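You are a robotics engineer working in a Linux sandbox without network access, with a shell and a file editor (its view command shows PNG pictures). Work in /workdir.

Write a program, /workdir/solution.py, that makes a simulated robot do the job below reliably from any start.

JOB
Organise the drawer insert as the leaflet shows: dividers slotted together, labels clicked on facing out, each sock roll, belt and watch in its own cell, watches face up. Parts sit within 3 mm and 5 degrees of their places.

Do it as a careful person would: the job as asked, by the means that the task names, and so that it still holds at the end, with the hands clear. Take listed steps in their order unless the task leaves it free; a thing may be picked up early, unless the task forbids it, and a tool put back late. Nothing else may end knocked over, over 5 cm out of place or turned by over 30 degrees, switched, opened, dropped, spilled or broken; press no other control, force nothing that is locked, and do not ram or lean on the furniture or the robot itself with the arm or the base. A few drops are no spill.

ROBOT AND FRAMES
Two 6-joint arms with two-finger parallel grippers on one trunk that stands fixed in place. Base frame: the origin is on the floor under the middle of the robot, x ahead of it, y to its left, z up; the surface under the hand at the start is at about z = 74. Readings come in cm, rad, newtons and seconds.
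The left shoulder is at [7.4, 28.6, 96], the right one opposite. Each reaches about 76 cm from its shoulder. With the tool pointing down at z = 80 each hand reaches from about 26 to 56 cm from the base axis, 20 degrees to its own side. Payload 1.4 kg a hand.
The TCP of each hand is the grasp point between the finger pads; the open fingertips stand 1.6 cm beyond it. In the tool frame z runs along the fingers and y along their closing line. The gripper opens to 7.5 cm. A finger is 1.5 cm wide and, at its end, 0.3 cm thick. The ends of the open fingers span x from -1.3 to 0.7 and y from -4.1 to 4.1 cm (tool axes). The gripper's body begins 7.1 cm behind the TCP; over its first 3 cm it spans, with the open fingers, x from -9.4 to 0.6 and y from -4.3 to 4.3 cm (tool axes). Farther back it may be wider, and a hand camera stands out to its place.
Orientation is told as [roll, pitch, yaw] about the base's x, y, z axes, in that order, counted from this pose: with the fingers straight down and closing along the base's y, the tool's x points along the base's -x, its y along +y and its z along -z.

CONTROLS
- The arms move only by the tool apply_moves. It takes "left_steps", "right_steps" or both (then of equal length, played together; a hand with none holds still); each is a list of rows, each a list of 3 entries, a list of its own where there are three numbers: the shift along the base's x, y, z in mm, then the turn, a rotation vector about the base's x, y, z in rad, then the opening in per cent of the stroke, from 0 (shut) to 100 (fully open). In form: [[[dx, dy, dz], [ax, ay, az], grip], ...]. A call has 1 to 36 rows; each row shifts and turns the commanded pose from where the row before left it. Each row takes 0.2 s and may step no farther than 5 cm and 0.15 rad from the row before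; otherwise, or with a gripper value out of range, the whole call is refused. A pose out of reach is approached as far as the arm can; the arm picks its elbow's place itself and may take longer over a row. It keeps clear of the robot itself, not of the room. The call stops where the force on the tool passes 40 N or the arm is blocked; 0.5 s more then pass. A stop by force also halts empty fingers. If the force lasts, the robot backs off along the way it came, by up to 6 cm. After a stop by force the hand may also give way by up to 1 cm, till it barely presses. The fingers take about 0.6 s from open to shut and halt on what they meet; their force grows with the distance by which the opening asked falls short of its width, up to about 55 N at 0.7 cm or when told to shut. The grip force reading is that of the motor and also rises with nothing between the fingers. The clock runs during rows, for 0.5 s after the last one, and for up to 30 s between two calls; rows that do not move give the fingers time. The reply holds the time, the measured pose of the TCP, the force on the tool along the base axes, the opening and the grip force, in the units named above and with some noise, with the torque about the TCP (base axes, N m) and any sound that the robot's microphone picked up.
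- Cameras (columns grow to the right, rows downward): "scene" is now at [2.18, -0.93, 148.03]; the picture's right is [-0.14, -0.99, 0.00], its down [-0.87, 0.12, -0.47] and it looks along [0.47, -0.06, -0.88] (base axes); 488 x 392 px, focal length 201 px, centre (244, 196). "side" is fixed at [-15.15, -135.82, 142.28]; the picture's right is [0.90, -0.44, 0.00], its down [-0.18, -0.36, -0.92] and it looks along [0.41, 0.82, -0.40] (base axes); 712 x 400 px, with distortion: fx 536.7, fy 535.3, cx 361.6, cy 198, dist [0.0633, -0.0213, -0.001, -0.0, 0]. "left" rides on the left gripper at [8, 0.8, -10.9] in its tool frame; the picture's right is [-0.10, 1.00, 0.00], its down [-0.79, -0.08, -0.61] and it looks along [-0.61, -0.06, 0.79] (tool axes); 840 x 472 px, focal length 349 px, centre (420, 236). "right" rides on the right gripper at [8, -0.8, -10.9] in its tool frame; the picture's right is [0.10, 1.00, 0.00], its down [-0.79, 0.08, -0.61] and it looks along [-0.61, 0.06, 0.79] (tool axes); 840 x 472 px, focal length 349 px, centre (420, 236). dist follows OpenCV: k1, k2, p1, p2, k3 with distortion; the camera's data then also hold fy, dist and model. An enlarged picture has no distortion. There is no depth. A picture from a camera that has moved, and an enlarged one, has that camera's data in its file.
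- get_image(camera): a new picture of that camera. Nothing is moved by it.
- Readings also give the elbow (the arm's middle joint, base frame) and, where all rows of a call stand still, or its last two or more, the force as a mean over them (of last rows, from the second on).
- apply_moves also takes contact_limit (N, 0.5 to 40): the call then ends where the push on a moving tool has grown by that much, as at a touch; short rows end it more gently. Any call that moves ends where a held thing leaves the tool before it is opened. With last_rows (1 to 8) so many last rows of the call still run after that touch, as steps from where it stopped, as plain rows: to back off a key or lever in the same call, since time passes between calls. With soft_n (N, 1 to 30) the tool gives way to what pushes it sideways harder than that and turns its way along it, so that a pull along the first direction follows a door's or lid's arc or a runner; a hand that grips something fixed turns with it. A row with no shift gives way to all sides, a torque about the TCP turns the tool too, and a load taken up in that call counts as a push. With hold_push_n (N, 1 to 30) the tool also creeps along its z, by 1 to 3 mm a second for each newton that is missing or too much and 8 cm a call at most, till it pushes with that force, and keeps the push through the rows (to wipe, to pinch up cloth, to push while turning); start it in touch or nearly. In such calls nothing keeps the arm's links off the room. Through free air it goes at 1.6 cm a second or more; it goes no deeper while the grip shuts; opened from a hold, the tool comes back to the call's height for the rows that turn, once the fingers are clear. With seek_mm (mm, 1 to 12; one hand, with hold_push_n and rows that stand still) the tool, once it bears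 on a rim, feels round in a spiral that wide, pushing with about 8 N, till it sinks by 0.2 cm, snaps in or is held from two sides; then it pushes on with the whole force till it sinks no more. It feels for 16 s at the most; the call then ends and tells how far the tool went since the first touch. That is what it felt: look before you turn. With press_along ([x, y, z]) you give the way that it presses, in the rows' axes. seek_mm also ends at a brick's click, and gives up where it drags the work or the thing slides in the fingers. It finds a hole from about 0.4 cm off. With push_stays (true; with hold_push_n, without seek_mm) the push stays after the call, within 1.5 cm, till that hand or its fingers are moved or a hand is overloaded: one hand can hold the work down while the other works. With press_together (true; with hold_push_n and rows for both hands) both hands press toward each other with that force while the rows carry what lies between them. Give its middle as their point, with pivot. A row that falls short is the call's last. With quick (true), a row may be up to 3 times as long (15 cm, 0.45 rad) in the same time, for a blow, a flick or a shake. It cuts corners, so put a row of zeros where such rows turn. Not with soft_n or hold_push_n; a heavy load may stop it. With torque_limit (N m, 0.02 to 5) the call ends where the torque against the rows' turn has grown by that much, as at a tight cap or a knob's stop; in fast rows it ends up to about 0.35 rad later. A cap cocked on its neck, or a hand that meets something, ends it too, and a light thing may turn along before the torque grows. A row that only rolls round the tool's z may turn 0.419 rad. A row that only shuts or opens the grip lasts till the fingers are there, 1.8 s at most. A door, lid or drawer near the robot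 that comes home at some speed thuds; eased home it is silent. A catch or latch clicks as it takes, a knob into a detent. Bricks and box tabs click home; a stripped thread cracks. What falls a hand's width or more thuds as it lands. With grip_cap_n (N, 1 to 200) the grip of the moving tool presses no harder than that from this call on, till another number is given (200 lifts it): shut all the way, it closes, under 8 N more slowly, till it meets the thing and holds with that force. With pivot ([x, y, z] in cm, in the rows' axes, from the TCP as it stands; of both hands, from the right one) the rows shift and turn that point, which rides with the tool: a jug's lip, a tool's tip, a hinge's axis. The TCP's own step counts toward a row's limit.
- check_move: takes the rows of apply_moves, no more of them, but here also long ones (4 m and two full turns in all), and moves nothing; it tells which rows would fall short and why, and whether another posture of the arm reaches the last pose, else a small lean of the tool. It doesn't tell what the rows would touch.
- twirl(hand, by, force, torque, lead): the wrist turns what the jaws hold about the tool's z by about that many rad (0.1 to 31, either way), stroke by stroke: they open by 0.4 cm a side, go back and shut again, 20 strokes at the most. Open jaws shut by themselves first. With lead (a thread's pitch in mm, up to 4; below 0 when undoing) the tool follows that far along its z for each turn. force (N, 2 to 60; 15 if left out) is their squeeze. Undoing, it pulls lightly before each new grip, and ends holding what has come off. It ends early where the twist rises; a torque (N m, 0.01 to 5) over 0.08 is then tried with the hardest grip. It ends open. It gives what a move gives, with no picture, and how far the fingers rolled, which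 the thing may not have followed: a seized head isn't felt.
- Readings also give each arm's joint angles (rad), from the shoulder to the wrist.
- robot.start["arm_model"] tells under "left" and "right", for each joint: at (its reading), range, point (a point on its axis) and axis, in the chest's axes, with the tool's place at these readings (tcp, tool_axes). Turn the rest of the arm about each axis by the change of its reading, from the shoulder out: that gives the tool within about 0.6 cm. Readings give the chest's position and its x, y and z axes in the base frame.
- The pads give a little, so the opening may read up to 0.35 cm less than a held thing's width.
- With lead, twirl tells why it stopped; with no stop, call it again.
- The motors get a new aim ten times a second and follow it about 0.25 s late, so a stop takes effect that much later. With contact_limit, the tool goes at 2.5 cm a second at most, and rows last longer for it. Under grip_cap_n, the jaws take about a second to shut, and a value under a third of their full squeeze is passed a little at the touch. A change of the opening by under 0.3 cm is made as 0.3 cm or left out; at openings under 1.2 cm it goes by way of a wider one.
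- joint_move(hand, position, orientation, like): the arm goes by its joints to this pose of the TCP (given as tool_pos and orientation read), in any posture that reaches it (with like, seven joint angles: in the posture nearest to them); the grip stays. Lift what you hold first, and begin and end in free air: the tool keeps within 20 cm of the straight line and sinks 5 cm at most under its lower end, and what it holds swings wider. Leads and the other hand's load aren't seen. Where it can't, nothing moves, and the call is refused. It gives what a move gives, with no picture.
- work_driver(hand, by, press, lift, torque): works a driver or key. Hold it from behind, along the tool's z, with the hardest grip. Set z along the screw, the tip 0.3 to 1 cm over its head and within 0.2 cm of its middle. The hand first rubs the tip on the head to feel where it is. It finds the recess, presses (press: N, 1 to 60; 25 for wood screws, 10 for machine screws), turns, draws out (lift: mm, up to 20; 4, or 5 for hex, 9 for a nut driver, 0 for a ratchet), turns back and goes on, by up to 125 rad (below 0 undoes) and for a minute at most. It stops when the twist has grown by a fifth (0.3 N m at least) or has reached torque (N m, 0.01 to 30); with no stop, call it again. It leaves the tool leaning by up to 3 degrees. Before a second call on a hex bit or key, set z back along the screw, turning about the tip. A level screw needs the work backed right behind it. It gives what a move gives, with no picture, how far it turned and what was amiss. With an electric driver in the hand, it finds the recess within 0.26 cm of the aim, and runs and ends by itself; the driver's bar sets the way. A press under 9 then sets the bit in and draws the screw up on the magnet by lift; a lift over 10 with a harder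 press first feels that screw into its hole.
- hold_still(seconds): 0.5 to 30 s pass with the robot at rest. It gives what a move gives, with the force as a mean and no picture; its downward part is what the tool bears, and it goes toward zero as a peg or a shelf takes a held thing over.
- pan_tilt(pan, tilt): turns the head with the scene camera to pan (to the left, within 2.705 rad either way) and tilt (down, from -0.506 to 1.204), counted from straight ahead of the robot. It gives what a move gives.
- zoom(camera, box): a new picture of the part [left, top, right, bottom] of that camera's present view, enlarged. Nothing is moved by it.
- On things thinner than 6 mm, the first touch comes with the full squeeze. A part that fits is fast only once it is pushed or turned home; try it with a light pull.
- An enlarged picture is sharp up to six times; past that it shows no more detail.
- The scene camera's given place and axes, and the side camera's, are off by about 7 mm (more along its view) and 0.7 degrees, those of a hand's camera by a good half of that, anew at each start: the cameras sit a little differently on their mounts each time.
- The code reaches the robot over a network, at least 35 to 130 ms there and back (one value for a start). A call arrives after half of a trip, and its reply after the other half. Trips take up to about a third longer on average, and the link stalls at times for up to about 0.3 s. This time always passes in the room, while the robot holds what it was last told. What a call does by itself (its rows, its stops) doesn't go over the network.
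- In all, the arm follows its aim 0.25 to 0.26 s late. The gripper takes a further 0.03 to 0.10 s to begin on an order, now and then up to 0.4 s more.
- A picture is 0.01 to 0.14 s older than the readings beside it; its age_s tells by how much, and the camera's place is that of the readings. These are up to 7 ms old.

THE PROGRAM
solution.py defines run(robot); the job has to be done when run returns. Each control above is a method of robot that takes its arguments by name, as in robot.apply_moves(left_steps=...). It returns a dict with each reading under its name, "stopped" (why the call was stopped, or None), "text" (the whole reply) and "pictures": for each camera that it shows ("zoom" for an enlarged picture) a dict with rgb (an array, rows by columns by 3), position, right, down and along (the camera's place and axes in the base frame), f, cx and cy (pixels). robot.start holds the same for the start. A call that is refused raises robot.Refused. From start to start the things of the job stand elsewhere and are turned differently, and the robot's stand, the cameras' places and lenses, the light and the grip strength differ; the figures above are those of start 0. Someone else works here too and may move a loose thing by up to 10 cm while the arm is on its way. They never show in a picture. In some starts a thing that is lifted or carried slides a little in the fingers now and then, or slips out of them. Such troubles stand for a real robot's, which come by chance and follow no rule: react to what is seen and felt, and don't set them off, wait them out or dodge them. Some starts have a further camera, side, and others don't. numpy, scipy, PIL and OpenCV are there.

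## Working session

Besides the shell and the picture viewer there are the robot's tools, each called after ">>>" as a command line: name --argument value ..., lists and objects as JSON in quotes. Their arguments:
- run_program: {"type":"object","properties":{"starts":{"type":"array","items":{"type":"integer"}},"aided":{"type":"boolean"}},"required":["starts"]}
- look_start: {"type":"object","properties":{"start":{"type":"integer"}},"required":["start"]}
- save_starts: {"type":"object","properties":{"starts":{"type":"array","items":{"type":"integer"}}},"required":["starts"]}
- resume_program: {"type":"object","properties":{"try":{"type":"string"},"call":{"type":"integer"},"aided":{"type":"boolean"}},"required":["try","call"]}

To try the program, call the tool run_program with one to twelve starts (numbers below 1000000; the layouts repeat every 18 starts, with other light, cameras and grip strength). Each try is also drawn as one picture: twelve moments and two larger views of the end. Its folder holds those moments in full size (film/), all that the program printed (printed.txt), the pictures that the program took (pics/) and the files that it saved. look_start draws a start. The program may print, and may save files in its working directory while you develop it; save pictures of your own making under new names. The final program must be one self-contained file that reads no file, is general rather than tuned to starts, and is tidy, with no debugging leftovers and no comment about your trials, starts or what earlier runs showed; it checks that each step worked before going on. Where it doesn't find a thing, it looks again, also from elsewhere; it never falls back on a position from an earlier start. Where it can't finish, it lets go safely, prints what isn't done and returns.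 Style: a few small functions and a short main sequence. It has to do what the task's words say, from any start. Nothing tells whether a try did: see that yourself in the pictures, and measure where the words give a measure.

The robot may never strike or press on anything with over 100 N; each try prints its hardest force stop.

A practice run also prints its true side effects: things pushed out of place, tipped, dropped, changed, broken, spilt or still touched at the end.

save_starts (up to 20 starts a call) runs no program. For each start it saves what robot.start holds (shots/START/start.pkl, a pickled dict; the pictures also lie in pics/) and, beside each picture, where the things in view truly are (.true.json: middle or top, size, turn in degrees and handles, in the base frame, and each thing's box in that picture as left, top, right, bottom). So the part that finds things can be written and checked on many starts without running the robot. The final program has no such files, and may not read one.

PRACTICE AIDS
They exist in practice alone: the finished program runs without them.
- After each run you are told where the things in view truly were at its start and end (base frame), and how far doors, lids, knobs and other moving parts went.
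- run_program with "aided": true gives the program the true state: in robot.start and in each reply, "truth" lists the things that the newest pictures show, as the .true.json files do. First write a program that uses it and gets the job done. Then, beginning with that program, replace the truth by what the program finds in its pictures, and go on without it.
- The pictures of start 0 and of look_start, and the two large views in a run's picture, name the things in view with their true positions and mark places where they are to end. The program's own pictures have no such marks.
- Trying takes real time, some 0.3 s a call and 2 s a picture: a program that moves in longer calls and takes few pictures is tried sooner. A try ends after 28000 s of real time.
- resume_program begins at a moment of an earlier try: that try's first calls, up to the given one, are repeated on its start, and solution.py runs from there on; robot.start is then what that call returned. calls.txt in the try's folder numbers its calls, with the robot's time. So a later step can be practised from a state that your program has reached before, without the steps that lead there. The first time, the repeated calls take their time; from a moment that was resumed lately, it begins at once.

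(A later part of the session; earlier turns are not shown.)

```bash
cd /workdir && cp -r src src_w12 && cat src/c_vision2.py src/d_arm.py
```

```text
# ---------------------------------------------------------------- finding things by their colours

Fit = namedtuple('Fit', 'merit share T')


def tones(colour):
    """Log brightness, log red over green and log blue over green."""
    return np.log(np.add(colour, 12.0)) @ np.array([[1, 3, 0], [1, -3, -3], [1, 0, 3]]) / 3


def mesh(xs, ys):
    return np.stack(np.meshgrid(xs, ys), -1).reshape(-1, 2).astype(float)


def balance(view, things):
    """Gives a view its tones, in a light set by mat, table and rim, and what it would show if bare."""
    uv = mesh(*[np.arange(0, n, 4) for n in view.size])
    depth, colour, index = cast(view, things, uv)
    paint = np.exp(colour) - 12
    x, _, z = (view.T[:3, 3] + view.ray(uv) * depth.clip(0, 200)[:, None]).T
    mat, wood, white = [norm(paint - c) < 1 for c in (MAT, WOOD, WHITE)]
    plain = mat | wood & (x < 23) | white & (abs(z - RIM_Z) < 0.05)
    image = view.image + 0.014 * (view.image - 185).clip(0) ** 2      # undoes the highlights' fading
    gain = np.median(paint[plain] / (sample(image, uv[plain]) + 1), 0) if plain.sum() > 30 else 1
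    view.tones = tones(np.minimum(image * gain, 330)).astype(np.float32)
    paint[norm(paint - DUSK) < 1] *= 2.5                              # an empty cell's floor is lighter
    level = (view.T[2, 3] - TABLE_Z) / np.maximum(-view.ray(uv)[:, 2], 0.05)
    known = np.c_[tones(paint), np.minimum(depth, level)]
    view.known = known.reshape(-1, (view.size[0] + 3) // 4, 4).astype(np.float32)
    return view


def unlike(found, expected, shading):
    """How badly tones go with the expected ones, whose brightness is only known so well."""
    miss = found - expected
    return np.minimum((miss[..., 0] / shading) ** 2 + (miss[..., 1:] ** 2).sum(-1)
                      / (0.09 + 0.2 * norm(expected[..., 1:])) ** 2, 9)


def ground(xy, rim=0.2):
    """The height of what a thing stands on at these places."""
    x, y = np.moveaxis(np.asarray(xy)[..., :2], -1, 0)
    return np.where((abs(x) < 12) & (abs(y) < 15), FLOOR_Z,
                    np.where((abs(x - 2) < 17 + rim) & (abs(y) < 44 + rim), 0, TABLE_Z))


def likeness(view, shape, R, spots):
    """How much more a view looks like this shape than bare at each spot, and how much it sees of it."""
    middle = np.median(spots, 0)
    thing = Thing(shape, frame(R, middle))
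    outline = view.pixel(apply(thing.T, shape.corners))
    low, high = outline.min(0), outline.max(0)
    if not view.shows(outline).any() or norm(high - low) > view.size[0]:
        return np.zeros((2, len(spots)))
    uv = mesh(*np.linspace(1.15 * low - 0.15 * high, 1.15 * high - 0.15 * low, 19).T)
    depth, colour, index = cast(view, [thing], uv, cover=False)
    inside = index == 0
    depth[~inside] = np.median(depth[inside])
    points = view.T[:3, 3] + view.ray(uv) * depth[:, None] - middle
    expected = tones(np.exp(colour[inside]) - 12)
    uv, depth = view.pixel(spots[:, None] + points), depth + ((spots - middle) @ view.T[:3, 2])[:, None]
    found, known = sample(view.tones, uv), sample(view.known, uv / 4)
    bare = np.minimum(unlike(found, known[..., :3] - (0.15, 0, 0), 0.45), 5)
    for colour in (MAT, WOOD):
        bare = np.minimum(bare, unlike(found, tones(colour) - (0.15, 0, 0), 0.45) + 2)
    seen = (depth < known[..., 3] + 0.5) & view.shows(uv, 0)
    shading = np.where(points[inside, 2] > shape.high[:, 2].max() - 0.9, 0.22, 0.55)
    own = (bare[:, inside] - unlike(found[:, inside], expected, shading)) * seen[:, inside]
    spill = (bare[:, ~inside] - unlike(found[:, ~inside], np.median(expected, 0), 0.4)).clip(0)
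    return np.array([own.sum(1) - 0.7 * (spill * seen[:, ~inside]).sum(1),
                     seen[:, inside].sum(1)]) / inside.sum()


@functools.lru_cache(None)
def skin(shape):
    """Points spread evenly over a shape's outside, from its middle, with their normals and colours."""
    rows = []
    for corners, colour in shape.solids:
        hull = ConvexHull(corners)
        a, b, c = corners[hull.simplices].transpose(1, 0, 2)
        areas = np.cumsum(norm(np.cross(b - a, c - a)) / 2)
        k = np.searchsorted(areas, np.arange(0.15, areas[-1], 0.3))
        points = (RNG.dirichlet((1, 1, 1), len(k)).T[..., None] * (a[k], b[k], c[k])).sum(0)
        rows.append(np.c_[points, hull.equations[k, :3], np.tile(colour, (len(k), 1))])
    rows = np.vstack(rows)
    rows = rows[Thing(shape).distance(rows[:, :3] + 0.005 * rows[:, 3:6]) > 0]
    return rows[:, :3] - Thing(shape).middle(), rows[:, 3:6], rows[:, 6:]


def resemblance(views, shape, R, middles):
    """For a shape in each of these poses: how unlike it the views are, how unlike bare, and its area."""
    points, normals, colours = skin(shape)
    points, normals = points @ R.transpose(0, 2, 1) + middles[:, None], normals @ R.transpose(0, 2, 1)
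    expected = tones(colours * (0.58 + 0.42 * np.maximum(normals[..., 2:], -0.3)))
    shading, sums = np.where(normals[..., 2] > 0.7, 0.35, 0.7), 0
    for view in views:
        sight = view.T[:3, 3] - points
        weight = (normals * sight).sum(-1) / norm(sight)
        k = np.nonzero(weight > 0.1)
        uv = view.pixel(points[k])
        found, known = sample(view.tones, uv), sample(view.known, np.round(uv / 4))
        weight = weight[k] * (-sight[k] @ view.T[:3, 2] < known[:, 3] + 0.3) * view.shows(uv, 0)
        bare = np.minimum(unlike(found, known[:, :3], np.where(found[:, 0] < known[:, 0], 1.1, 0.4)), 5)
        for colour in (MAT, WOOD):
            bare = np.minimum(bare, unlike(found, tones(colour) - (0.15, 0, 0), 0.45) + 2)
        terms = unlike(found, expected[k], shading[k]), np.where(known[:, 0] > 2.5, bare, 2.5), 1
        sums += np.array([np.bincount(k[0], weight * term, len(R)) for term in terms])
    return sums / 85 / len(views)


def relief(things, point):
    """A function that tells how high these things stand at places around a point."""
    view = View({'f': 2000, 'cx': 70, 'cy': 70, 'rgb': np.zeros((140, 140, 3))}, frame(DOWN, (*point[:2], 300)))
    depth = cast(view, things, mesh(range(140), range(140)))[0]
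    heights = np.maximum(300 - depth, TABLE_Z).reshape(140, 140).astype(np.float32)
    return lambda xy: sample(heights, view.pixel(np.insert(xy, 2, 4, axis=-1)).round())


def colour_fit(views, thing):
    """How unlike a thing the views are where it lies, and how much less unlike than bare."""
    own, bare, area = resemblance(views, thing.shape, thing.T[None, :3, :3], thing.middle()[None])[:, 0]
    return (own + 0.05) / (area + 0.01), bare - own


def polish(views, shape, T, others, reach):
    """An item's pose as its edges fit from this far off, with a merit and the share of edges found."""
    leans = abs(T[2, :3]).max() < 0.997
    trial, free = Thing(shape, T), 0.15 + leans
    if reach:
        match(views, [trial], others, spread([reach, reach, 0.3 * free], [8 * free, 8 * free, 14]), trial.middle())
    share = fit(views, [trial], others, spread([0.2, 0.2, 0.2 * free], [5 * free, 5 * free, 5]), trial.middle())[0]
    misfit, gain = colour_fit(views, trial)
    share -= 0.5 * max(0, abs(clearance([trial], others)) - 0.2) + 0.2 * max(0, misfit - 4)
    return Fit(share + 0.07 * gain - 0.06 * leans - 0.03 * (trial.T[2, 2] < 0.9), share, trial.T)


def fit_item(views, shape, sides, point, others):
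    """The best pose of an item near a point, where it lies flat or leaning on any of these sides."""
    fits, centred, heights = [], shift(*-Thing(shape).middle()), relief(others, point)

    def resting(R, xy):
        body = skin(shape)[0] @ R.transpose(0, 2, 1)
        return R, np.c_[xy, (heights(xy[:, None] + 0.88 * body[..., :2]) - body[..., 2]).max(1)]

    def poses(X):
        tilt, yaw = [Rotation.from_rotvec(X[:, 2:] * k) for k in ((lean, lean, 0), (0, 0, 1.6))]
        return resting((tilt * yaw).as_matrix() @ side, point[:2] + 1.5 * X[:, :2])

    def score(X):
        R, middles = poses(X)
        own, bare, _ = resemblance(views, shape, R, middles)
        return bare - own - 0.1 * middles[:, 2] - 0.02 * norm(X[:, :2]) ** 2

    def consider(turns, middles, reaches):
        fits.extend(polish(views, shape, frame(R, middle) @ centred, others, reach)
                    for R, middle in zip(turns, middles) for reach in reaches)
        return max(fits, key=lambda f: f.merit)

    for lean, side in itertools.product((0, 0.35), sides):
        T = consider(*poses(anneal(score, 5, 140)[None]), (0, 0.4, 0.4)).T @ inv(centred)
    consider([T[:3, :3] @ ry(k * 90 * DEG) for k in range(4)], [T[:3, 3]] * 4, (0, 0.3))
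    return consider(*resting(np.array([rz(k * 30 * DEG) for k in range(6)]), np.tile(T[:2, 3], (6, 1))), (0.7,))


def item_poses(views, name, xy, turns):
    """The likeness of an item at these places, which lie close together, in its best turn; and that."""
    spots = np.c_[xy, ground(xy)]
    yaws = np.arange(1 if 'belt' in name else turns) * np.pi / turns
    sums = np.array([sum(likeness(view, ITEMS[name][0], rz(yaw), spots) for view in views) for yaw in yaws])
    scores = (sums[:, 0] - 0.3) / (sums[:, 1] + 0.15)
    return scores.max(0), yaws[scores.argmax(0)]


def refine_item(views, name, xy, reach):
    """The best pose of an item within reach of a place, and its likeness."""
    for radius, turns in ((reach, 6), (reach / 3, 18)):
        spots = xy + mesh(*[np.linspace(-radius, radius, 7)] * 2)
        scores, yaws = item_poses(views, name, spots, turns)
        best = scores.argmax()
        xy = spots[best]
    return frame(rz(yaws[best]), np.r_[xy, ground(xy)]), scores[best]


def mottled(views, T):
    """Whether a sock's top is flecked; that tells the grey one from the white one in any light."""
    points = apply(T, np.insert(mesh(np.linspace(-1.3, 1.3, 33), np.linspace(-1.6, 1.6, 41)), 2, 4.7, axis=1))
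    flecks = []
    for view in views:
        uv = view.pixel(points)
        if (view.shows(uv) & (sample(view.known, uv / 4)[:, 3] > apply(inv(view.T), points)[:, 2])).all():
            fine, coarse = [cv2.GaussianBlur(sample(view.tones, uv).reshape(41, 33, 3), (0, 0), s) for s in (1, 2.5)]
            flecks.append((fine - coarse)[4:-4, 4:-4, 0].std())
    return np.median(flecks or [0]) > 0.008


def likely_spots(views, names, xy, count):
    """Those of these places, well apart, that look most like any of the named items."""
    tiles = np.unique(xy // 11, axis=0, return_inverse=True)[1].ravel()
    scores, spots = np.full(len(xy), -9.0), []
    for name, k in itertools.product(names, np.unique(tiles)):
        scores[tiles == k] = np.maximum(scores[tiles == k], item_poses(views, name, xy[tiles == k], 1)[0])
    for _ in range(count):
        spots.append(xy[scores.argmax()])
        scores[norm(xy - spots[-1]) < 4.4] = -9
    return spots


def find_items(views, names, xy):
    """Poses of the named items among these places, no two in one place."""
    spots = likely_spots(views, names, xy, len(names) + 2)
    near = mesh(*[(-0.6, 0, 0.6)] * 2)
    table = np.array([[item_poses(views, name, p + near, 2)[0].max() for p in spots] for name in names])
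    poses = {}
    for i, k in np.argwhere((table > table.max(0) - 2) & (table > -2) | (table == table.max(1)[:, None])):
        poses[i, k], table[i, k] = refine_item(views, names[i], spots[k], 0.9)
        if names[i] == ('white sock' if mottled(views, poses[i, k]) else 'grey sock'):
            table[i, k] -= 2.5
    chosen = zip(*linear_sum_assignment(table, maximize=True))
    log('ITEM TABLE', names, '\n', table.round(1), '\n', np.array(spots).round().T)
    return {names[i]: poses.get((i, k)) for i, k in chosen}


def item_leads(views, name, spots, others):
    """Poses of an item near these spots, the likeliest by its colours and edges first."""
    leads = []
    for spot in spots:
        T, score = refine_item(views, name, spot, 0.9)
        starts = (T, 0.3), (frame(T[:3, :3], (*spot, T[2, 3])), 0.6)
        best = max((polish(views, ITEMS[name][0], start, others, reach) for start, reach in starts),
                   key=lambda f: f.merit)
        leads.append((max(score, -1) + 12 * max(0, best.merit - 0.2), best.T if best.merit > 0.2 else T))
        log('  lead', name, spot, round(score, 1), round(best.merit, 2))
    return [T for _, T in sorted(leads, key=lambda lead: -lead[0])]


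def label_blobs(view, name, distance=None):
    """The patches of a label's colour that may be it: each one's area, place and pixels."""
    a, b, glare = view.tones[..., 1], view.tones[..., 2], view.image[..., 0] > 240
    mask = {'pink label': (a + b > 0.25) & (a > 0.12) & (a < 1.0) & (b < 0.55) & (b > -0.03),
            'green label': (a + b < -0.3) & (a < -0.04) & (b < 0.3 * a),
            'yellow label': (b + 1.2 * a.clip(0.02, 0.15) + 0.18 * glare < -0.27)
            & (b < -1.5 * a) & (a > -0.08)}[name]
    mask = cv2.medianBlur(mask.astype(np.uint8), 3)
    _, index, stats, _ = cv2.connectedComponentsWithStats(cv2.dilate(mask, np.ones((3, 3))))
    blobs = []
    for k in 1 + np.argsort(-stats[1:, cv2.CC_STAT_AREA])[:8]:
        uv = np.argwhere((index == k) & (mask > 0))[:, ::-1]
        depth = distance or np.median(sample(view.known, uv / 4)[:, 3]) - 1
        blobs.append((len(uv) * (depth / view.f) ** 2, view.T[:3, 3] + depth * view.ray(uv.mean(0)), uv))
    return [blob for blob in blobs if 1.2 < blob[0] < 28]


def label_signs(view, name, point):
    """A map of what speaks for a label near a point: 1 on it, -1 off it, 0 where glare hides which."""
    near = 4 * view.f / norm(point - view.T[:3, 3])
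    own = np.zeros(view.burnt.shape, bool)
    for *_, uv in label_blobs(view, name, apply(inv(view.T), point)[2]):
        own[uv[:, 1], uv[:, 0]] = norm(uv.mean(0) - view.pixel(point)) < near

    def joined(more):
        index = cv2.connectedComponents(cv2.dilate(np.uint8(own | more), np.ones((5, 5))))[1]
        return (own | more) & np.isin(index, np.unique(index[own]))

    burnt = (view.burnt > 0) & (view.image[..., 2] > (0 if 'yellow' in name else 230))
    mat = cv2.erode(np.uint8(norm(view.known[..., :3] - tones(MAT)) < 0.01), np.ones((3, 3)))
    mat = np.kron(mat, np.ones((4, 4)))[:len(own), :own.shape[1]] > 0
    blank = cv2.morphologyEx(np.uint8(burnt), cv2.MORPH_OPEN, np.ones((int(near / 8) | 1,) * 2))
    own = joined((blank > 0) & mat)                 # glare on a plain face, but not the lettered field
    return own * np.float32(1) + joined(burnt) - 1


def agreement(view, signs, thing, others):
    """How well a label's visible part, but not its white text field, covers the signs for it; up to 1."""
    outline = view.pixel(apply(thing.T, thing.shape.corners)).clip(0, view.size)
    uv = mesh(*[np.arange(low, high + 1, 2) for low, high in zip(outline.min(0), outline.max(0))])
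    _, colour, index = cast(view, [thing] + others, uv)
    weight = (index == 0) * np.where(np.ptp(colour, axis=1) < 0.15, -1, 4)
    return sample(signs, uv) @ weight / max((signs > 0).sum(), weight.sum() / 2)


def fit_label(views, name, point, others, likely):
    """The pose of the label near a point, how well it fits these views and how much better than others."""
    shape, ways = LABELS[name][0], rounded(1, 1, 2, 24)
    seen = {view: label_signs(view, name, point) for view in views}
    views = [view for view in views if seen[view].max() > 0]
    if len(views) < 2:
        return None, 0.0, 0.0
    corners = shape.corners[ConvexHull(shape.corners).vertices]
    inner, outer = [np.array([(np.argwhere(seen[view] >= sign)[:, ::-1] @ ways.T).max(0) + 0.5
                              for view in views]) for sign in (1, 0)]

    def misses(x, T):
        points = apply(nudge(T, x), corners)
        far = np.array([(view.pixel(points) @ ways.T).max(0) for view in views])
        over = 0.1 * (far - inner) + 0.9 * np.minimum(far - inner, 0) + 0.5 * (far - outer).clip(0)
        return np.r_[over.ravel(), 30 * np.minimum(points[:, 2] - ground(points, -0.3), 0)]

    guesses = []
    for R in Rotation.create_group('O').as_matrix():
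        best = least_squares(misses, np.zeros(6), loss='soft_l1', max_nfev=25, args=[frame(R, point)])
        T = nudge(frame(R, point), best.x)
        if all(norm(gap(T, other)[3:]) > 0.3 for _, other in guesses):
            guesses.append((best.cost, T))
    guesses, results = [T for _, T in sorted(guesses, key=lambda g: g[0])[:6]], []
    for T, afar in itertools.product(guesses + [likely] * (likely is not None), (False, True)):
        label = Thing(shape, T)
        if afar:
            match(views, [label], others, spread(0.2, 8), label.middle())
        share = fit(views, [label], others, spread(0.1, 3), label.middle())[0]
        covered = np.mean([agreement(view, seen[view], label, others) for view in views])
        afloat = max(0, abs(clearance([label], others)) - 0.1)
        results.append((share + covered - afloat - 0.04 * afar + 0.15 * (T is likely), share, label.T))
    score, share, T = max(results, key=lambda r: r[0])
    log('   fit_label', round(score, 2))
    return T, share, score - max([0] + [r[0] for r in results if norm(gap(r[2], T)[3:]) > 0.5])
# ---------------------------------------------------------------- the arms

DOWN = np.diag([-1.0, 1, -1])
UPPER_ARM, FOREARM, WRIST, HAND = 26.4, np.array([24.5, 0, 6]), 7.4, np.array([-4.4, 0, -16.63])
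JOINT_LOW = np.array([-2.4, -1.2, 0.58, -1.46, -1.45, -1.97])
JOINT_HIGH = np.array([2.4, 1.9, 2.9, 1.46, 1.45, 1.97])
TUCKED = np.array([0.1, 1.7, 1.1])       # shoulder, elbow and wrist that hold the hand high and near
STIFFNESS = np.array([80, 80, 80, 10, 10, 10])                 # N m per rad
SAG = np.array([0, 0.02, 0.025, 0.15, 0.25, 0])                # degrees per N m of the arm's own weight
LOAD_FRICTION = np.array([0, 0.045, 0, 0, 0.04, 0])


def hand_pose(p, yaw=0.0, pitch=0.0, roll=0.0):
    """A pose of the hand; it points down at first, and a pitch leans it the way it faces."""
    return frame(rz(yaw) @ ry(-pitch) @ rx(roll) @ DOWN, p)


def chain(q):
    """The pose of the hand from the arm's foot, and a point on and the axis of each joint."""
    turned = rz(q[0])
    shoulder = 2 * turned[:, 0]
    elbow = shoulder + UPPER_ARM * (turned @ ry(q[1]))[:, 2]
    wrist = elbow + turned @ ry(q[1] + q[2] - np.pi / 2) @ FOREARM
    pitched = turned @ ry(q[1] + q[2] + q[3] - np.pi)
    knuckle = wrist - WRIST * pitched[:, 2]
    R = pitched @ rx(q[4]) @ rz(q[5])
    return (frame(R @ DOWN, knuckle + R @ HAND),
            np.array([0 * elbow, shoulder, elbow, wrist, knuckle, knuckle]),
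            np.array([turned[:, 2], *[turned[:, 1]] * 3, pitched[:, 0], R[:, 2]]))


def angles_for(T):
    """The joint angles for a pose of the hand from the arm's foot; NaN where it is too far."""
    R = T[:3, :3] @ DOWN
    knuckle = T[:3, 3] - R @ HAND
    turn = np.arctan2(knuckle[1], knuckle[0])
    M = rz(-turn) @ R
    pitch = np.arctan2(M[0, 2], M[2, 2])
    r = np.hypot(*knuckle[:2]) - 2 + WRIST * np.sin(pitch)
    z = knuckle[2] + WRIST * np.cos(pitch)
    length = np.hypot(FOREARM[0], FOREARM[2])
    cos = (r * r + z * z - UPPER_ARM ** 2 - length ** 2) / (2 * UPPER_ARM * length)
    bend = np.arccos(cos) if abs(cos) <= 1 else np.nan
    shoulder = np.arctan2(r, z) - np.arctan2(length * np.sin(bend), UPPER_ARM + length * cos)
    elbow = bend + np.arctan2(FOREARM[2], FOREARM[0])
    return np.array([turn, shoulder, elbow, np.pi + pitch - shoulder - elbow,
                     -np.arcsin(np.clip(M[1, 2], -1, 1)), np.arctan2(M[1, 0], M[1, 1])])


def weight_torques(T, points, axes):
    """About what each joint bears of the arm's own weight (N m)."""
    middles = np.vstack([(points[:-1] + points[1:]) / 2, apply(T, [-3.5, 0, -9])])
    masses = np.triu(np.tile([0, 1.4, 1.0, 0.4, 0.4, 0.9], (6, 1)))
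    lever = masses @ middles - masses.sum(1)[:, None] * points
    return 0.098 * (lever[:, 0] * axes[:, 1] - lever[:, 1] * axes[:, 0])


USUAL = np.array([0, 0.5, 1.4, np.pi - 1.9, 0, 0])
USUAL_HAND = chain(USUAL)[0]


class Calibration:
    """Learns, picture by picture, where a hand and its camera truly are for the angles read."""
    SIGMA = np.r_[np.array([1, 1, 1, 4, 3, 4]) * DEG,    # zero of each joint
                  [1.0] * 3, [1.5 * DEG] * 3,            # foot of the arm
                  [0.1] * 3, [0.45 * DEG] * 3,           # length of the hand, turn of its camera
                  np.array([0, .1, .1, .5, .5, .5]) * DEG + 1e-6,    # sag under weight
                  [0.12 * DEG] * 6,                      # play, by the way a joint last moved
                  [0.4] * 3, 0.15]                       # trim of the readings, and its limit
    NOISE = spread(0.03, 0.08)

    def __init__(self, foot, mount):
        self.foot, self.mount = foot, mount
        self.x, self.cov, self.sightings = np.zeros(34), np.eye(34), []

    def offset(self, q, play, p):
        """The true angles less those read, which are trimmed to place the hand well in a usual posture."""
        T, points, axes = chain(q)
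        trim = 0.85 * (USUAL_HAND - chain(USUAL + p[:6])[0])[:3, 3] + p[30:33]
        turns = np.linalg.solve(np.c_[np.cross(axes, T[:3, 3] - points), axes].T, np.r_[trim, 0, 0, 0])
        turns /= max(1, abs(turns).max() / 0.13 / np.exp(p[33]))
        return p[:6] + p[18:24] * weight_torques(T, points, axes) + p[24:30] * play + turns

    def hand(self, q, play, x=None):
        p = self.SIGMA * (self.x if x is None else x)
        return nudge(self.foot, p[6:12]) @ chain(q + self.offset(q, play, p))[0] @ shift(*p[12:15])

    def angles(self, T, play=0.0, rounds=4):
        p = self.SIGMA * self.x
        q = true = angles_for(inv(nudge(self.foot, p[6:12])) @ T @ shift(*-p[12:15]))
        for _ in range(0 if np.isnan(true).any() else rounds):
            q = true - self.offset(q, play, p)
        return q

    def camera(self, q, play, x=None):
        x = self.x if x is None else x
        turn = nudge(np.eye(4), np.r_[0, 0, 0, (self.SIGMA * x)[15:18]])
        return self.hand(q, play, x) @ turn @ self.mount

    def rates(self, q, play):
        T = self.camera(q, play)
        return np.array([gap(T, self.camera(q, play, self.x + d)) for d in np.eye(34) / 50]).T * 50

    def doubt(self, rates):
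        return np.linalg.cholesky(rates @ self.cov @ rates.T + 4 * self.NOISE @ self.NOISE.T)

    def learn(self, q, play, rates, camera, info):
        info = np.linalg.solve(np.eye(6) + info @ self.NOISE @ self.NOISE.T, info)
        self.sightings = [s for s in self.sightings if abs(s[0] - q).max() > 0.03][-80:]
        self.sightings.append((q, play, rates, camera, info))
        self.solve()

    def solve(self):
        """Fits the sightings, giving most weight to those near the last one."""
        for stage in range(3):
            total, pull = np.eye(34), -self.x
            for q, play, rates, camera, info in self.sightings:
                miss = gap(self.camera(q, play), camera)
                weight = info / (1 + (miss @ info @ miss / 25 if stage else 0))
                weight /= 1 + (norm(q - self.sightings[-1][0]) / 0.6) ** 2
                total, pull = total + rates.T @ weight @ rates, pull + rates.T @ weight @ miss
            self.cov = np.linalg.inv(total)
            self.x = self.x + self.cov @ pull

    def renew(self):
        """Fits all sightings afresh, about what has been learnt so far."""
        self.sightings = [(q, play, self.rates(q, play), *rest) for q, play, _, *rest in self.sightings]
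        self.solve()


def read_pose(reading, side):
    """The pose of a hand in the robot's base frame, as its motors tell it."""
    R = Rotation.from_euler('xyz', reading[side + '_orientation']).as_matrix()
    return frame(R @ DOWN, reading[side + '_tool_pos'])


FEET = {'left': shift(6, 30, 96), 'right': shift(6, -30, 96)}


def find_mount(pictures, mount, width):
    """Where a hand's camera truly sits on it, from the outline of the fingers in its pictures."""
    pads = View(pictures[0], mount).pixel(box((-1.5, -0.5), (-width / 2, width / 2), (-3, -1)))
    dark = [(sample(p['rgb'], pads).mean() + 20) ** -3 for p in pictures]     # glare on them hides it
    view = View(dict(pictures[0], rgb=np.average([p['rgb'] for p in pictures], 0, dark)), mount)
    *parts, body = hand_parts(np.eye(4), width)
    parts, view.cover = [Thing(BACKDROP)] + parts, [body]
    share, _ = search(view, parts, [], spread(0.5, 0.2), np.zeros(3), 0.9, 8)
    return inv(parts[0].T) @ view.T, share
```

```bash
cd /workdir && cat src/e_motion.py src/f_bench.py
```

```text
# ---------------------------------------------------------------- moving an arm

def clearances(parts, obstacles, cap):
    """The least distance of each obstacle from these things, up to cap."""
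    points = np.vstack([apply(t.T, t.shape.points) for t in parts])
    low, high, least = points.min(0) - cap, points.max(0) + cap, np.full(len(obstacles), float(cap))
    for k, obstacle in enumerate(obstacles):
        corners = apply(obstacle.T, obstacle.shape.corners)
        if (corners.min(0) < high).all() and (corners.max(0) > low).all():
            least[k] = obstacle.distance(points, cap).min()
            edges = apply(obstacle.T, obstacle.shape.points)
            edges = edges[((edges > low) & (edges < high)).all(1)]
            if len(edges):
                least[k] = min(least[k], *[t.distance(edges, cap).min() for t in parts])
    return least


def clearance(parts, obstacles, cap=2.0):
    return clearances(parts, obstacles, cap).min()


def raised(hand, height):
    """A hand's pose moved up, square to its closing line."""
    up = np.array([0, 0, 1]) - hand[2, 1] * hand[:3, 1]
    return shift(*up * height / norm(up)) @ hand


def eased(count):
    return (1 - np.cos(np.pi * np.arange(1, count + 1) / count)) / 2


class Arm:
    """Brings a hand to true poses in the world, against the friction in the arm's joints."""

    def __init__(self, robot, side):
        self.robot, self.side = robot, side
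        mount = inv(read_pose(robot.start, side)) @ camera_pose(robot.start['pictures'][side])
        self.calibration = Calibration(FEET[side], mount)
        self.command = inv(FEET[side]) @ read_pose(robot.start, side)
        self.q = self.aim = angles_for(self.command)
        self.play, self.bias = np.zeros(6), np.zeros(6)
        self.drag = np.array([0.19, 0.32, 0.36, 0.47, 0.4, 0.3]) * DEG
        self.opening, self.held, self.hold, self.span = 7.5, None, None, 0.0
        self.heard, self.astray = '', False
        self.update(robot.start)

    def update(self, reply):
        q = angles_for(inv(FEET[self.side]) @ read_pose(reply, self.side))
        self.play = np.clip(self.play + (q - self.q) / (0.15 * DEG), -1, 1)
        self.q, self.reply, self.width = q, reply, reply[self.side + '_width']
        self.T = self.calibration.hand(q, self.play)
        if self.held:
            self.held.T = self.T @ self.hold
        if self.width < 0.4 * self.span or 'left the tool' in str(reply.get('stopped')):
            self.held = None

    def parts(self, T=None, width=None):
        """The hand and what it holds, at a pose."""
        T = self.T if T is None else T
        parts = hand_parts(T, self.width if width is None else width) + [Thing(WRIST_PARTS, T)]
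        return parts + ([Thing(self.held.shape, T @ self.hold)] if self.held else [])

    def outline(self):
        """All of the arm that can hide something from another camera."""
        joints = apply(self.calibration.foot, chain(self.q)[1][1:5])
        cube = box(*[(-4.5, 4.5)] * 3)
        links = Shape([(np.vstack([a + cube, b + cube]), BLACK) for a, b in zip(joints, joints[1:])], 50)
        return self.parts()[:4] + [Thing(links)]

    def room(self, T):
        """How far (rad) the joints would be from their limits at a pose; below 0: out of reach."""
        q = self.calibration.angles(T, rounds=1)
        return np.nan_to_num(np.minimum(q - JOINT_LOW, JOINT_HIGH - q).min(), nan=-1.0)

    def send(self, aims, **options):
        """Commands these joint angles, one row each or more where the step is long."""
        rows, grain = [], np.repeat([0.01, 0.01 * DEG], 3)      # the robot rounds each row to this
        for pose in [chain(aim)[0] for aim in aims]:
            step = gap(self.command, pose)
            for left in range(int(max(norm(step[:3]) / 4.5, norm(step[3:]) / 0.14)) + 1, 0, -1):
                step = np.round(gap(self.command, pose) / left / grain) * grain
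                self.command = nudge(self.command, step)
                rows.append([list(step[:3] * 10), list(step[3:]), self.opening / 0.075])
        self.aim, held = aims[-1], self.held
        for k in range(0, len(rows), 36):
            self.update(self.robot.apply_moves(**{self.side + '_steps': rows[k:k + 36]}, **options))
            self.heard += str(self.reply.get('heard', ''))
            faults = [text for key, text in self.reply.items()
                      if text and (key == 'stopped' or 'out of reach' in key)]
            if faults or held is not self.held:
                self.aim, self.command, self.astray = self.q, chain(self.q)[0], True
                raise Trouble(f'the {self.side} arm stopped: {(faults + ["the grip is empty"])[0]}')

    def back_off(self, height=6.0):
        """Lifts the hand from what it may touch; after a stop, it also sets the commanded pose anew."""
        for rise in (height, height / 2):
            if self.room(raised(self.T, rise)) > 0:
                self.slide(raised(self.T, rise), 1.0, not self.astray)
                break
        if self.astray:
            aim, self.astray = np.clip(self.q, JOINT_LOW, JOINT_HIGH), False
            T = FEET[self.side] @ chain(aim)[0]
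            angles = Rotation.from_matrix(T[:3, :3] @ DOWN).as_euler('xyz')
            with contextlib.suppress(self.robot.Refused):
                self.update(self.robot.joint_move(
                    hand=self.side, position=list(T[:3, 3]), orientation=list(angles),
                    like=self.reply[self.side + '_joint angles']))
                self.aim, self.command = aim, chain(aim)[0]

    def lag(self, q, way):
        """By how much joints that move these ways stay behind their aims, from friction and weight."""
        load = weight_torques(*chain(q)) * DEG
        return self.bias - SAG * load + (self.drag + LOAD_FRICTION * abs(load)) * way

    def follow(self, path, free=True):
        """Moves through these joint angles, each aimed beyond by what its friction will take."""
        before, at, lead, way, aims = self.q, self.q, self.aim - self.q, np.zeros(6), []
        for q in path:
            moves = abs(q - at) > 0.07 * DEG
            way, at = np.where(moves, np.sign(q - at), way), np.where(moves, q, at)
            aims.append(at + np.where(way, self.lag(at, way), lead))
        self.send(aims + aims[-1:])
        if free:
            short = np.clip(at - self.q, -0.6 * DEG, 0.6 * DEG) * abs(way)
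            stuck = abs(self.q - before) < 0.04 * DEG
            self.bias = 0.9 * self.bias + np.where(stuck, 0.06 * DEG * way, 0.12 * short)
            self.drag = np.maximum(self.drag + 0.04 * short * way, 0.1 * DEG)

    def slide(self, T, step=1.0, free=True):
        """Moves the hand in a straight line."""
        x = gap(self.T, T)
        count = int(1.6 * max(norm(x[:3]), 25 * norm(x[3:])) / step) + 1
        poses = [nudge(self.T, s * x) for s in eased(count)]
        if min(self.room(pose) for pose in poses) < -0.04:
            raise Trouble(f'a pose is out of reach of the {self.side} arm')
        change = self.calibration.angles(T) - self.q
        play = np.where(abs(change) > 0.3 * DEG, np.sign(change), self.play)
        self.follow([self.calibration.angles(pose, play) for pose in poses], free)

    def settle(self, T, within=0.1, points=np.zeros((1, 3)), tries=8):
        """Slides to a pose and corrects till the given points of the hand are near their places."""
        for _ in range(tries):
            miss = norm(apply(self.T, points) - apply(T, points)).max()
            if miss < within and norm(gap(self.T, T)[3:]) < 10 * DEG * within:
                break
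            self.slide(T)

    def descend(self, T, within):
        """Settles at a pose a little lower down, unless the hand catches on something."""
        for _ in range(2):
            self.slide(T, 0.7, False)
            if self.T[2, 3] < T[2, 3] + 0.6:
                return self.settle(T, within, tries=5)
        raise Trouble('the hand has caught on something')

    def urge(self, T):
        """Aims farther by as much as the hand has stayed short of a pose."""
        short = self.calibration.angles(T, self.play) - self.q
        self.send([self.aim + s * short for s in (0.5, 1, 1)])

    def bear(self, T, force, point):
        """Aims at a pose and so far beyond it that the arm's soft joints push with this force (N)."""
        q = self.calibration.angles(T)
        hand, points, axes = chain(q)
        X = hand @ inv(T)
        torques = np.cross(axes, apply(X, point) - points) @ X[:3, :3] @ force / 100
        goal = q + torques / STIFFNESS + self.lag(q, np.tanh(torques / STIFFNESS / DEG))
        self.send([self.aim + s * (goal - self.aim) for s in (0.25, 0.5, 0.75, 1, 1)])

    def relax(self):
        """Takes the strain off the joints where they stand."""
        self.bear(self.T, np.zeros(3), self.T[:3, 3])

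    def swing(self, goal, obstacles, margin=1.5, tries=2):
        """Moves by the joints to these angles, in an arc high or near enough to clear the obstacles."""
        def room(q):
            return clearances(self.parts(self.calibration.hand(q, 0)), obstacles, margin)

        needed = np.minimum(room(self.q), room(goal))
        needed = np.minimum(needed - 0.15, 0.7 * needed)
        for rise, tuck in ((0, 0), (0.1, 0), (0.2, 0), (0.35, 0), (0.1, 0.4), (0.2, 0.7), (0.5, 0), (0, 1),
                           (0.35, 1)):
            s = eased(int(max(abs(goal - self.q).max(), 2 * rise + tuck) / 0.05) + 3)
            path, arc = self.q + np.outer(s, goal - self.q), 4 * s * (1 - s)
            path[:, 1:4] += tuck * arc[:, None] * (TUCKED - path[:, 1:4])
            path[:, 1] -= rise * np.sqrt(arc)
            if all((room(q) >= needed).all() for q in path):
                return self.follow(path)
        if tries == 1:
            raise Trouble(f'no free way for the {self.side} arm')
        self.back_off(4)
        self.swing(goal, obstacles, margin / 2, tries - 1)

    def grip(self, opening, rows=3, **options):
        self.opening = float(np.clip(opening, 0, 7.5))
        self.send([self.aim] * rows, **options)

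    def take(self, thing):
        self.held, self.hold = thing, inv(self.T) @ thing.T

    def let_go(self, extra=0.9):
        self.held = None
        self.grip(max(self.width, self.span) + extra)
        self.back_off()
# ---------------------------------------------------------------- the work place

def copies(things):
    return [Thing(t.shape, t.T) for t in things]


def shifted(view, X):
    """Moves a view, with the hand that it sees, by the transform X."""
    for part in [view] + view.cover:
        part.T = X @ part.T


class Bench:
    """What is known of the work place, and the ways to look at it."""

    def __init__(self, robot, dividers, labels, items):
        self.robot, self.dividers, self.labels, self.items = robot, dividers, labels, items
        self.left, self.right = self.arms = Arm(robot, 'left'), Arm(robot, 'right')
        self.parts = dividers + labels + items
        self.insert, self.rack = self.kit = [Thing(INSERT), Thing(RACK)]
        self.unseen, self.limits, self.focus = [UNSEEN], [], np.zeros(3)
        self.head = self.lookout = None

    def things(self, *but):
        """Everything that is known to stand on the table."""
        but += tuple(arm.held for arm in self.arms)
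        return [t for t in self.kit + self.parts + self.unseen if t.T is not None and t not in but]

    def scenery(self, *but):
        """What pictures should show: no part whose whereabouts are in doubt."""
        return self.things(*but, *[part for part in self.parts if not part.known]) + self.limits[:1]

    def other(self, arm):
        return self.left if arm is self.right else self.right

    def bounds(self):
        return self.limits + [clutter(*np.round(self.focus[:2]))]

    def obstacles(self, arm):
        return self.things() + self.bounds() + [Thing(GUARD, self.other(arm).T)]

    def fits(self, arm, T, margin):
        """Whether a hand reaches a pose and has room there."""
        return arm.room(T) > 0.06 and clearance(arm.parts(T), self.obstacles(arm), margin) >= margin

    def travel(self, arm, T, margin=1.5):
        if arm.room(T) < -0.04:
            raise Trouble(f'a pose is out of reach of the {arm.side} arm')
        if arm is self.right:
            self.lookout = None
        arm.swing(arm.calibration.angles(T), self.obstacles(arm), margin)

    def park(self, arm):
        s = 1 if arm is self.left else -1
        goal = angles_for(inv(FEET[arm.side]) @ hand_pose((13, 55 * s, 100), 70 * DEG * s))
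        if arm is self.right:
            self.lookout = None
        if abs(goal - arm.q).max() > 0.1:
            arm.swing(goal, self.obstacles(arm) if self.limits else [])

    def make_way(self, arm, watch=False):
        """Takes the other arm aside; the right one can go where its camera watches the insert."""
        if arm is self.right or not watch:
            self.park(self.other(arm))
        elif not self.lookout:
            poses = (hand_pose((x, -37, 25), yaw * DEG, pitch * DEG)
                     for pitch in (42, 28) for yaw in (80, 68, 56) for x in (-4, 2, -8))
            pose = next((T for T in poses if self.right.room(T) > 0.1), None)
            if pose is None:
                return self.park(self.right)
            self.right.grip(0, 1)
            self.travel(self.right, pose)
            self.lookout = self.look(self.right)

    def picture(self, camera, T):
        """A new view from a camera that is thought to be at this pose, or at a function of its own."""
        picture = self.robot.get_image(camera=camera)['pictures'][camera]
        view = View(picture, T(camera_pose(picture)))
        view.camera, view.picture = camera, picture
        return view

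    def enlarged(self, view, point, breadth):
        """A new and sharper view of so many cm around a point of a view whose camera has not moved."""
        half = view.f * breadth / 2 / norm(point - view.T[:3, 3]) * view.size / view.size[0]
        half = np.clip(half, view.size / 12, view.size / 2.2)
        middle = np.clip(view.pixel(np.array(point, float)), half, view.size - half)
        zoom = self.robot.zoom(camera=view.camera, box=np.r_[middle - half, middle + half].tolist())
        zoom = zoom['pictures']['zoom']
        close = View(zoom, view.T @ inv(camera_pose(view.picture)) @ camera_pose(zoom))
        close.cover = view.cover + [t for arm in self.arms if arm.side != view.camera and self.limits
                                    for t in arm.outline()]
        return close

    def watch(self, point, breadth):
        """Views of a place from the head and, if it is on the lookout, from the right hand."""
        return [self.enlarged(view, point, breadth) for view in (self.head, self.lookout) if view]

    def find_kit(self):
        """Finds the insert and the rack with the head's camera, and from them the arms' feet."""
        for tilt in (1.0, 0.9, 1.1):
            self.robot.pan_tilt(pan=0.05, tilt=tilt)
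            view, kit = self.picture('scene', lambda T: shift(-42, 0, -74.8) @ T), copies(self.things(UNSEEN))
            search(view, kit, [], spread([7, 7, 0.7], [0.7, 0.7, 3]), np.zeros(3), 0.7, 8)
            shifted(view, inv(kit[0].T))
            views = [self.enlarged(view, (0, y, 0), 78) for y in (-30, 0, 30)]
            kit = copies(self.things(UNSEEN))
            share = fit(views, kit, [], spread(0.5, 0.5), np.zeros(3))[0]
            log('kit', share)
            if share > 0.62:
                break
        else:
            raise Trouble('the drawer insert was not found')
        shifted(view, inv(kit[0].T))
        told = camera_pose(view.picture)
        base = frame(rz(gap(told, view.T)[5]), view.T[:3, 3]) @ shift(*-told[:3, 3])
        self.head, self.limits = view, [Thing(PLATFORM, base), Thing(PLATFORM, base @ shift(1.3)), LEAFLET]
        for arm in self.arms:
            arm.calibration.foot = base @ FEET[arm.side]
            arm.update(arm.reply)

    def on_insert(self, T):
        return (abs(apply(inv(self.insert.T), T[:3, 3])[:2]) < (13, 16)).all()

    def follow_insert(self):
        """Measures the insert again; if it has been shifted, its places and contents go along."""
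        riders = [t for t in self.things(self.rack, UNSEEN) if self.on_insert(t.T)]
        view, others = self.enlarged(self.head, self.insert.middle(), 56), self.scenery(*riders)
        centre, near, far = self.insert.T[:3, 3], copies(riders), copies(riders)
        share = fit([view], near, others, spread([0.15, 0.15, 0], [0, 0, 0.5]), centre)[0]
        if share < 0.5:
            better = search(view, far, others, spread([4, 4, 0], [0, 0, 10]), centre, 0.6)[0]
            share, near = (better, far) if better > share + 0.15 else (share, near)
        X = near[0].T @ inv(self.insert.T)
        log('  insert', round(share, 2), gap(np.eye(4), X)[[0, 1, 5]] * [1, 1, 57]); keep(None, 'insert', view, riders[1:])
        if share > 0.5 and norm(apply(X, INSERT.corners) - INSERT.corners).max() > 0.2:
            for thing in riders:
                thing.T = X @ thing.T
            for part in self.parts:
                part.place = X @ part.place
            return X
        return np.eye(4)

    def look(self, arm):
        """A view from a hand's camera, placed by the kit; it also refines the arm's calibration."""
        calibration = arm.calibration
        view = self.picture(arm.side, lambda _: calibration.camera(arm.q, arm.play))
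        view.cover, eye = hand_parts(view.T @ inv(calibration.mount), arm.width), view.T[:3, 3]
        rates = calibration.rates(arm.q, arm.play)
        doubt = calibration.doubt(rates)
        blur = norm(pixel_rates(view, apply(view.T, [[0, 0, 28]] * 2), np.eye(2), eye) @ doubt).max()
        marks = self.kit + [d for d in self.dividers if d.known and d is not arm.held]
        kit, others = copies(marks), self.scenery(*marks) + self.other(arm).outline() + arm.parts()[4:]
        view.share, info = fit([view], kit, others, 1.5 * doubt, eye) if blur < 4 else (0.0, None)
        if view.share < 0.5:
            far = copies(marks)
            share, far_info = search(view, far, others, doubt * max(1.3, 5 / blur), eye, 0.7)
            if share > max(0.55, view.share + 0.15):
                view.share, info, kit = share, far_info, far
        if view.share > 0.35:
            shifted(view, self.insert.T @ inv(kit[0].T))
            calibration.learn(arm.q, arm.play, rates, view.T, info)
            arm.update(arm.reply)
        return view

    def calibrate(self, arm):
        """Shows the kit to a hand's camera in varied postures, the first of them well above it."""
        s = 1 if arm is self.left else -1
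        stances = [((-2, 4 * s, 20), -25 * s, 15, 0), ((-6, 14 * s, 20), 15 * s, 5, 0),
                   ((0, 2 * s, 15), -70 * s, 25, 0), ((-4, 8 * s, 14), 30 * s, 20, 15 * s),
                   ((2, 22 * s, 14), -40 * s, 0, -10 * s), ((-9, -4 * s, 13), -95 * s, 20, 0),
                   ((0, 0, 13), 0, 30, 0), ((-4, 16 * s, 12), -80 * s, -10, 0),
                   ((6, -6 * s, 13), -35 * s, 20, 0)]
        calibration, pictures = arm.calibration, []
        for p, *turns in stances:
            poses = [hand_pose(p, *np.add(turns, (0, lean, 0)) * DEG) for lean in (0, 10, 20, 30)]
            for T in [T for T in poses if self.fits(arm, T, 3)][:1]:
                self.travel(arm, T, 3)
                pictures.append(self.look(arm).picture)
                calibration.renew()
        calibration.mount, share = find_mount(pictures, calibration.mount, arm.width)
        log('mount', arm.side, share, calibration.mount[:3, 3], len(calibration.sightings))
        if len(calibration.sightings) < 4 or share < 0.5:
            raise Trouble(f'the {arm.side} arm could not be calibrated')
        calibration.renew()
        arm.update(arm.reply)

    def inspect(self, point, count=1, back=7.5):
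        """Views of a point from the nearer hand's camera: a steep one first, then from other sides."""
        point = np.array(point, float)
        arm = min(self.arms, key=lambda a: norm(a.calibration.foot[:3, 3] - point) - 8 * (a is self.left))
        self.make_way(arm, self.lookout and point[1] > -5)
        if arm.opening < 7.5:
            arm.grip(7.5, 1)
        turns = itertools.product(range(-150, 151, 15), (-20, -10, 0, 10, 20, 32, 45), (0, -22, 22, -42, 42))
        poses = [hand_pose(point, *np.multiply(angles, DEG)) @ shift(z=-back) for angles in turns]
        poses = [T for T in poses if arm.room(T) > 0.12]
        eyes = np.array([(T @ arm.calibration.mount)[:3, 3] - point for T in poses]).reshape(-1, 3)
        eyes /= norm(eyes)[:, None]
        merit = eyes[:, 2] - [0.05 * abs(arm.calibration.angles(T, rounds=0) - arm.q).max() for T in poses]
        apart, views = np.full(len(poses), 0.6), []
        for _ in range(count):
            for k in np.argsort(-merit - 1.5 * apart):
                sight = point + np.outer(np.arange(3.5, back + 10, 0.3), eyes[k])
                if (self.fits(arm, poses[k], 1.5)
                        and all(t.distance(sight).min() > 0.3 for t in self.kit + self.limits)):
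                    self.travel(arm, poses[k])
                    views.append(self.look(arm))
                    apart = np.minimum(apart, norm(eyes - eyes[k]))
                    break
        home = (arm.calibration.foot[:3, 3] - point) * (1, 1, 0)
        if len(views) < count and (norm(home) > 55 or point[0] > 20):      # too far out: aim short of it
            return self.inspect(point + 3 * home / norm(home), count, back)
        return [self.balance(view) for view in views]

    def balance(self, view, *but):
        return balance(view, self.scenery(UNSEEN, *but))

    def from_above(self, *points):
        """The head's views of these places, with both arms out of its way."""
        for arm in self.arms:
            self.park(arm)
        return [self.balance(self.enlarged(self.head, point, 60)) for point in points]
```

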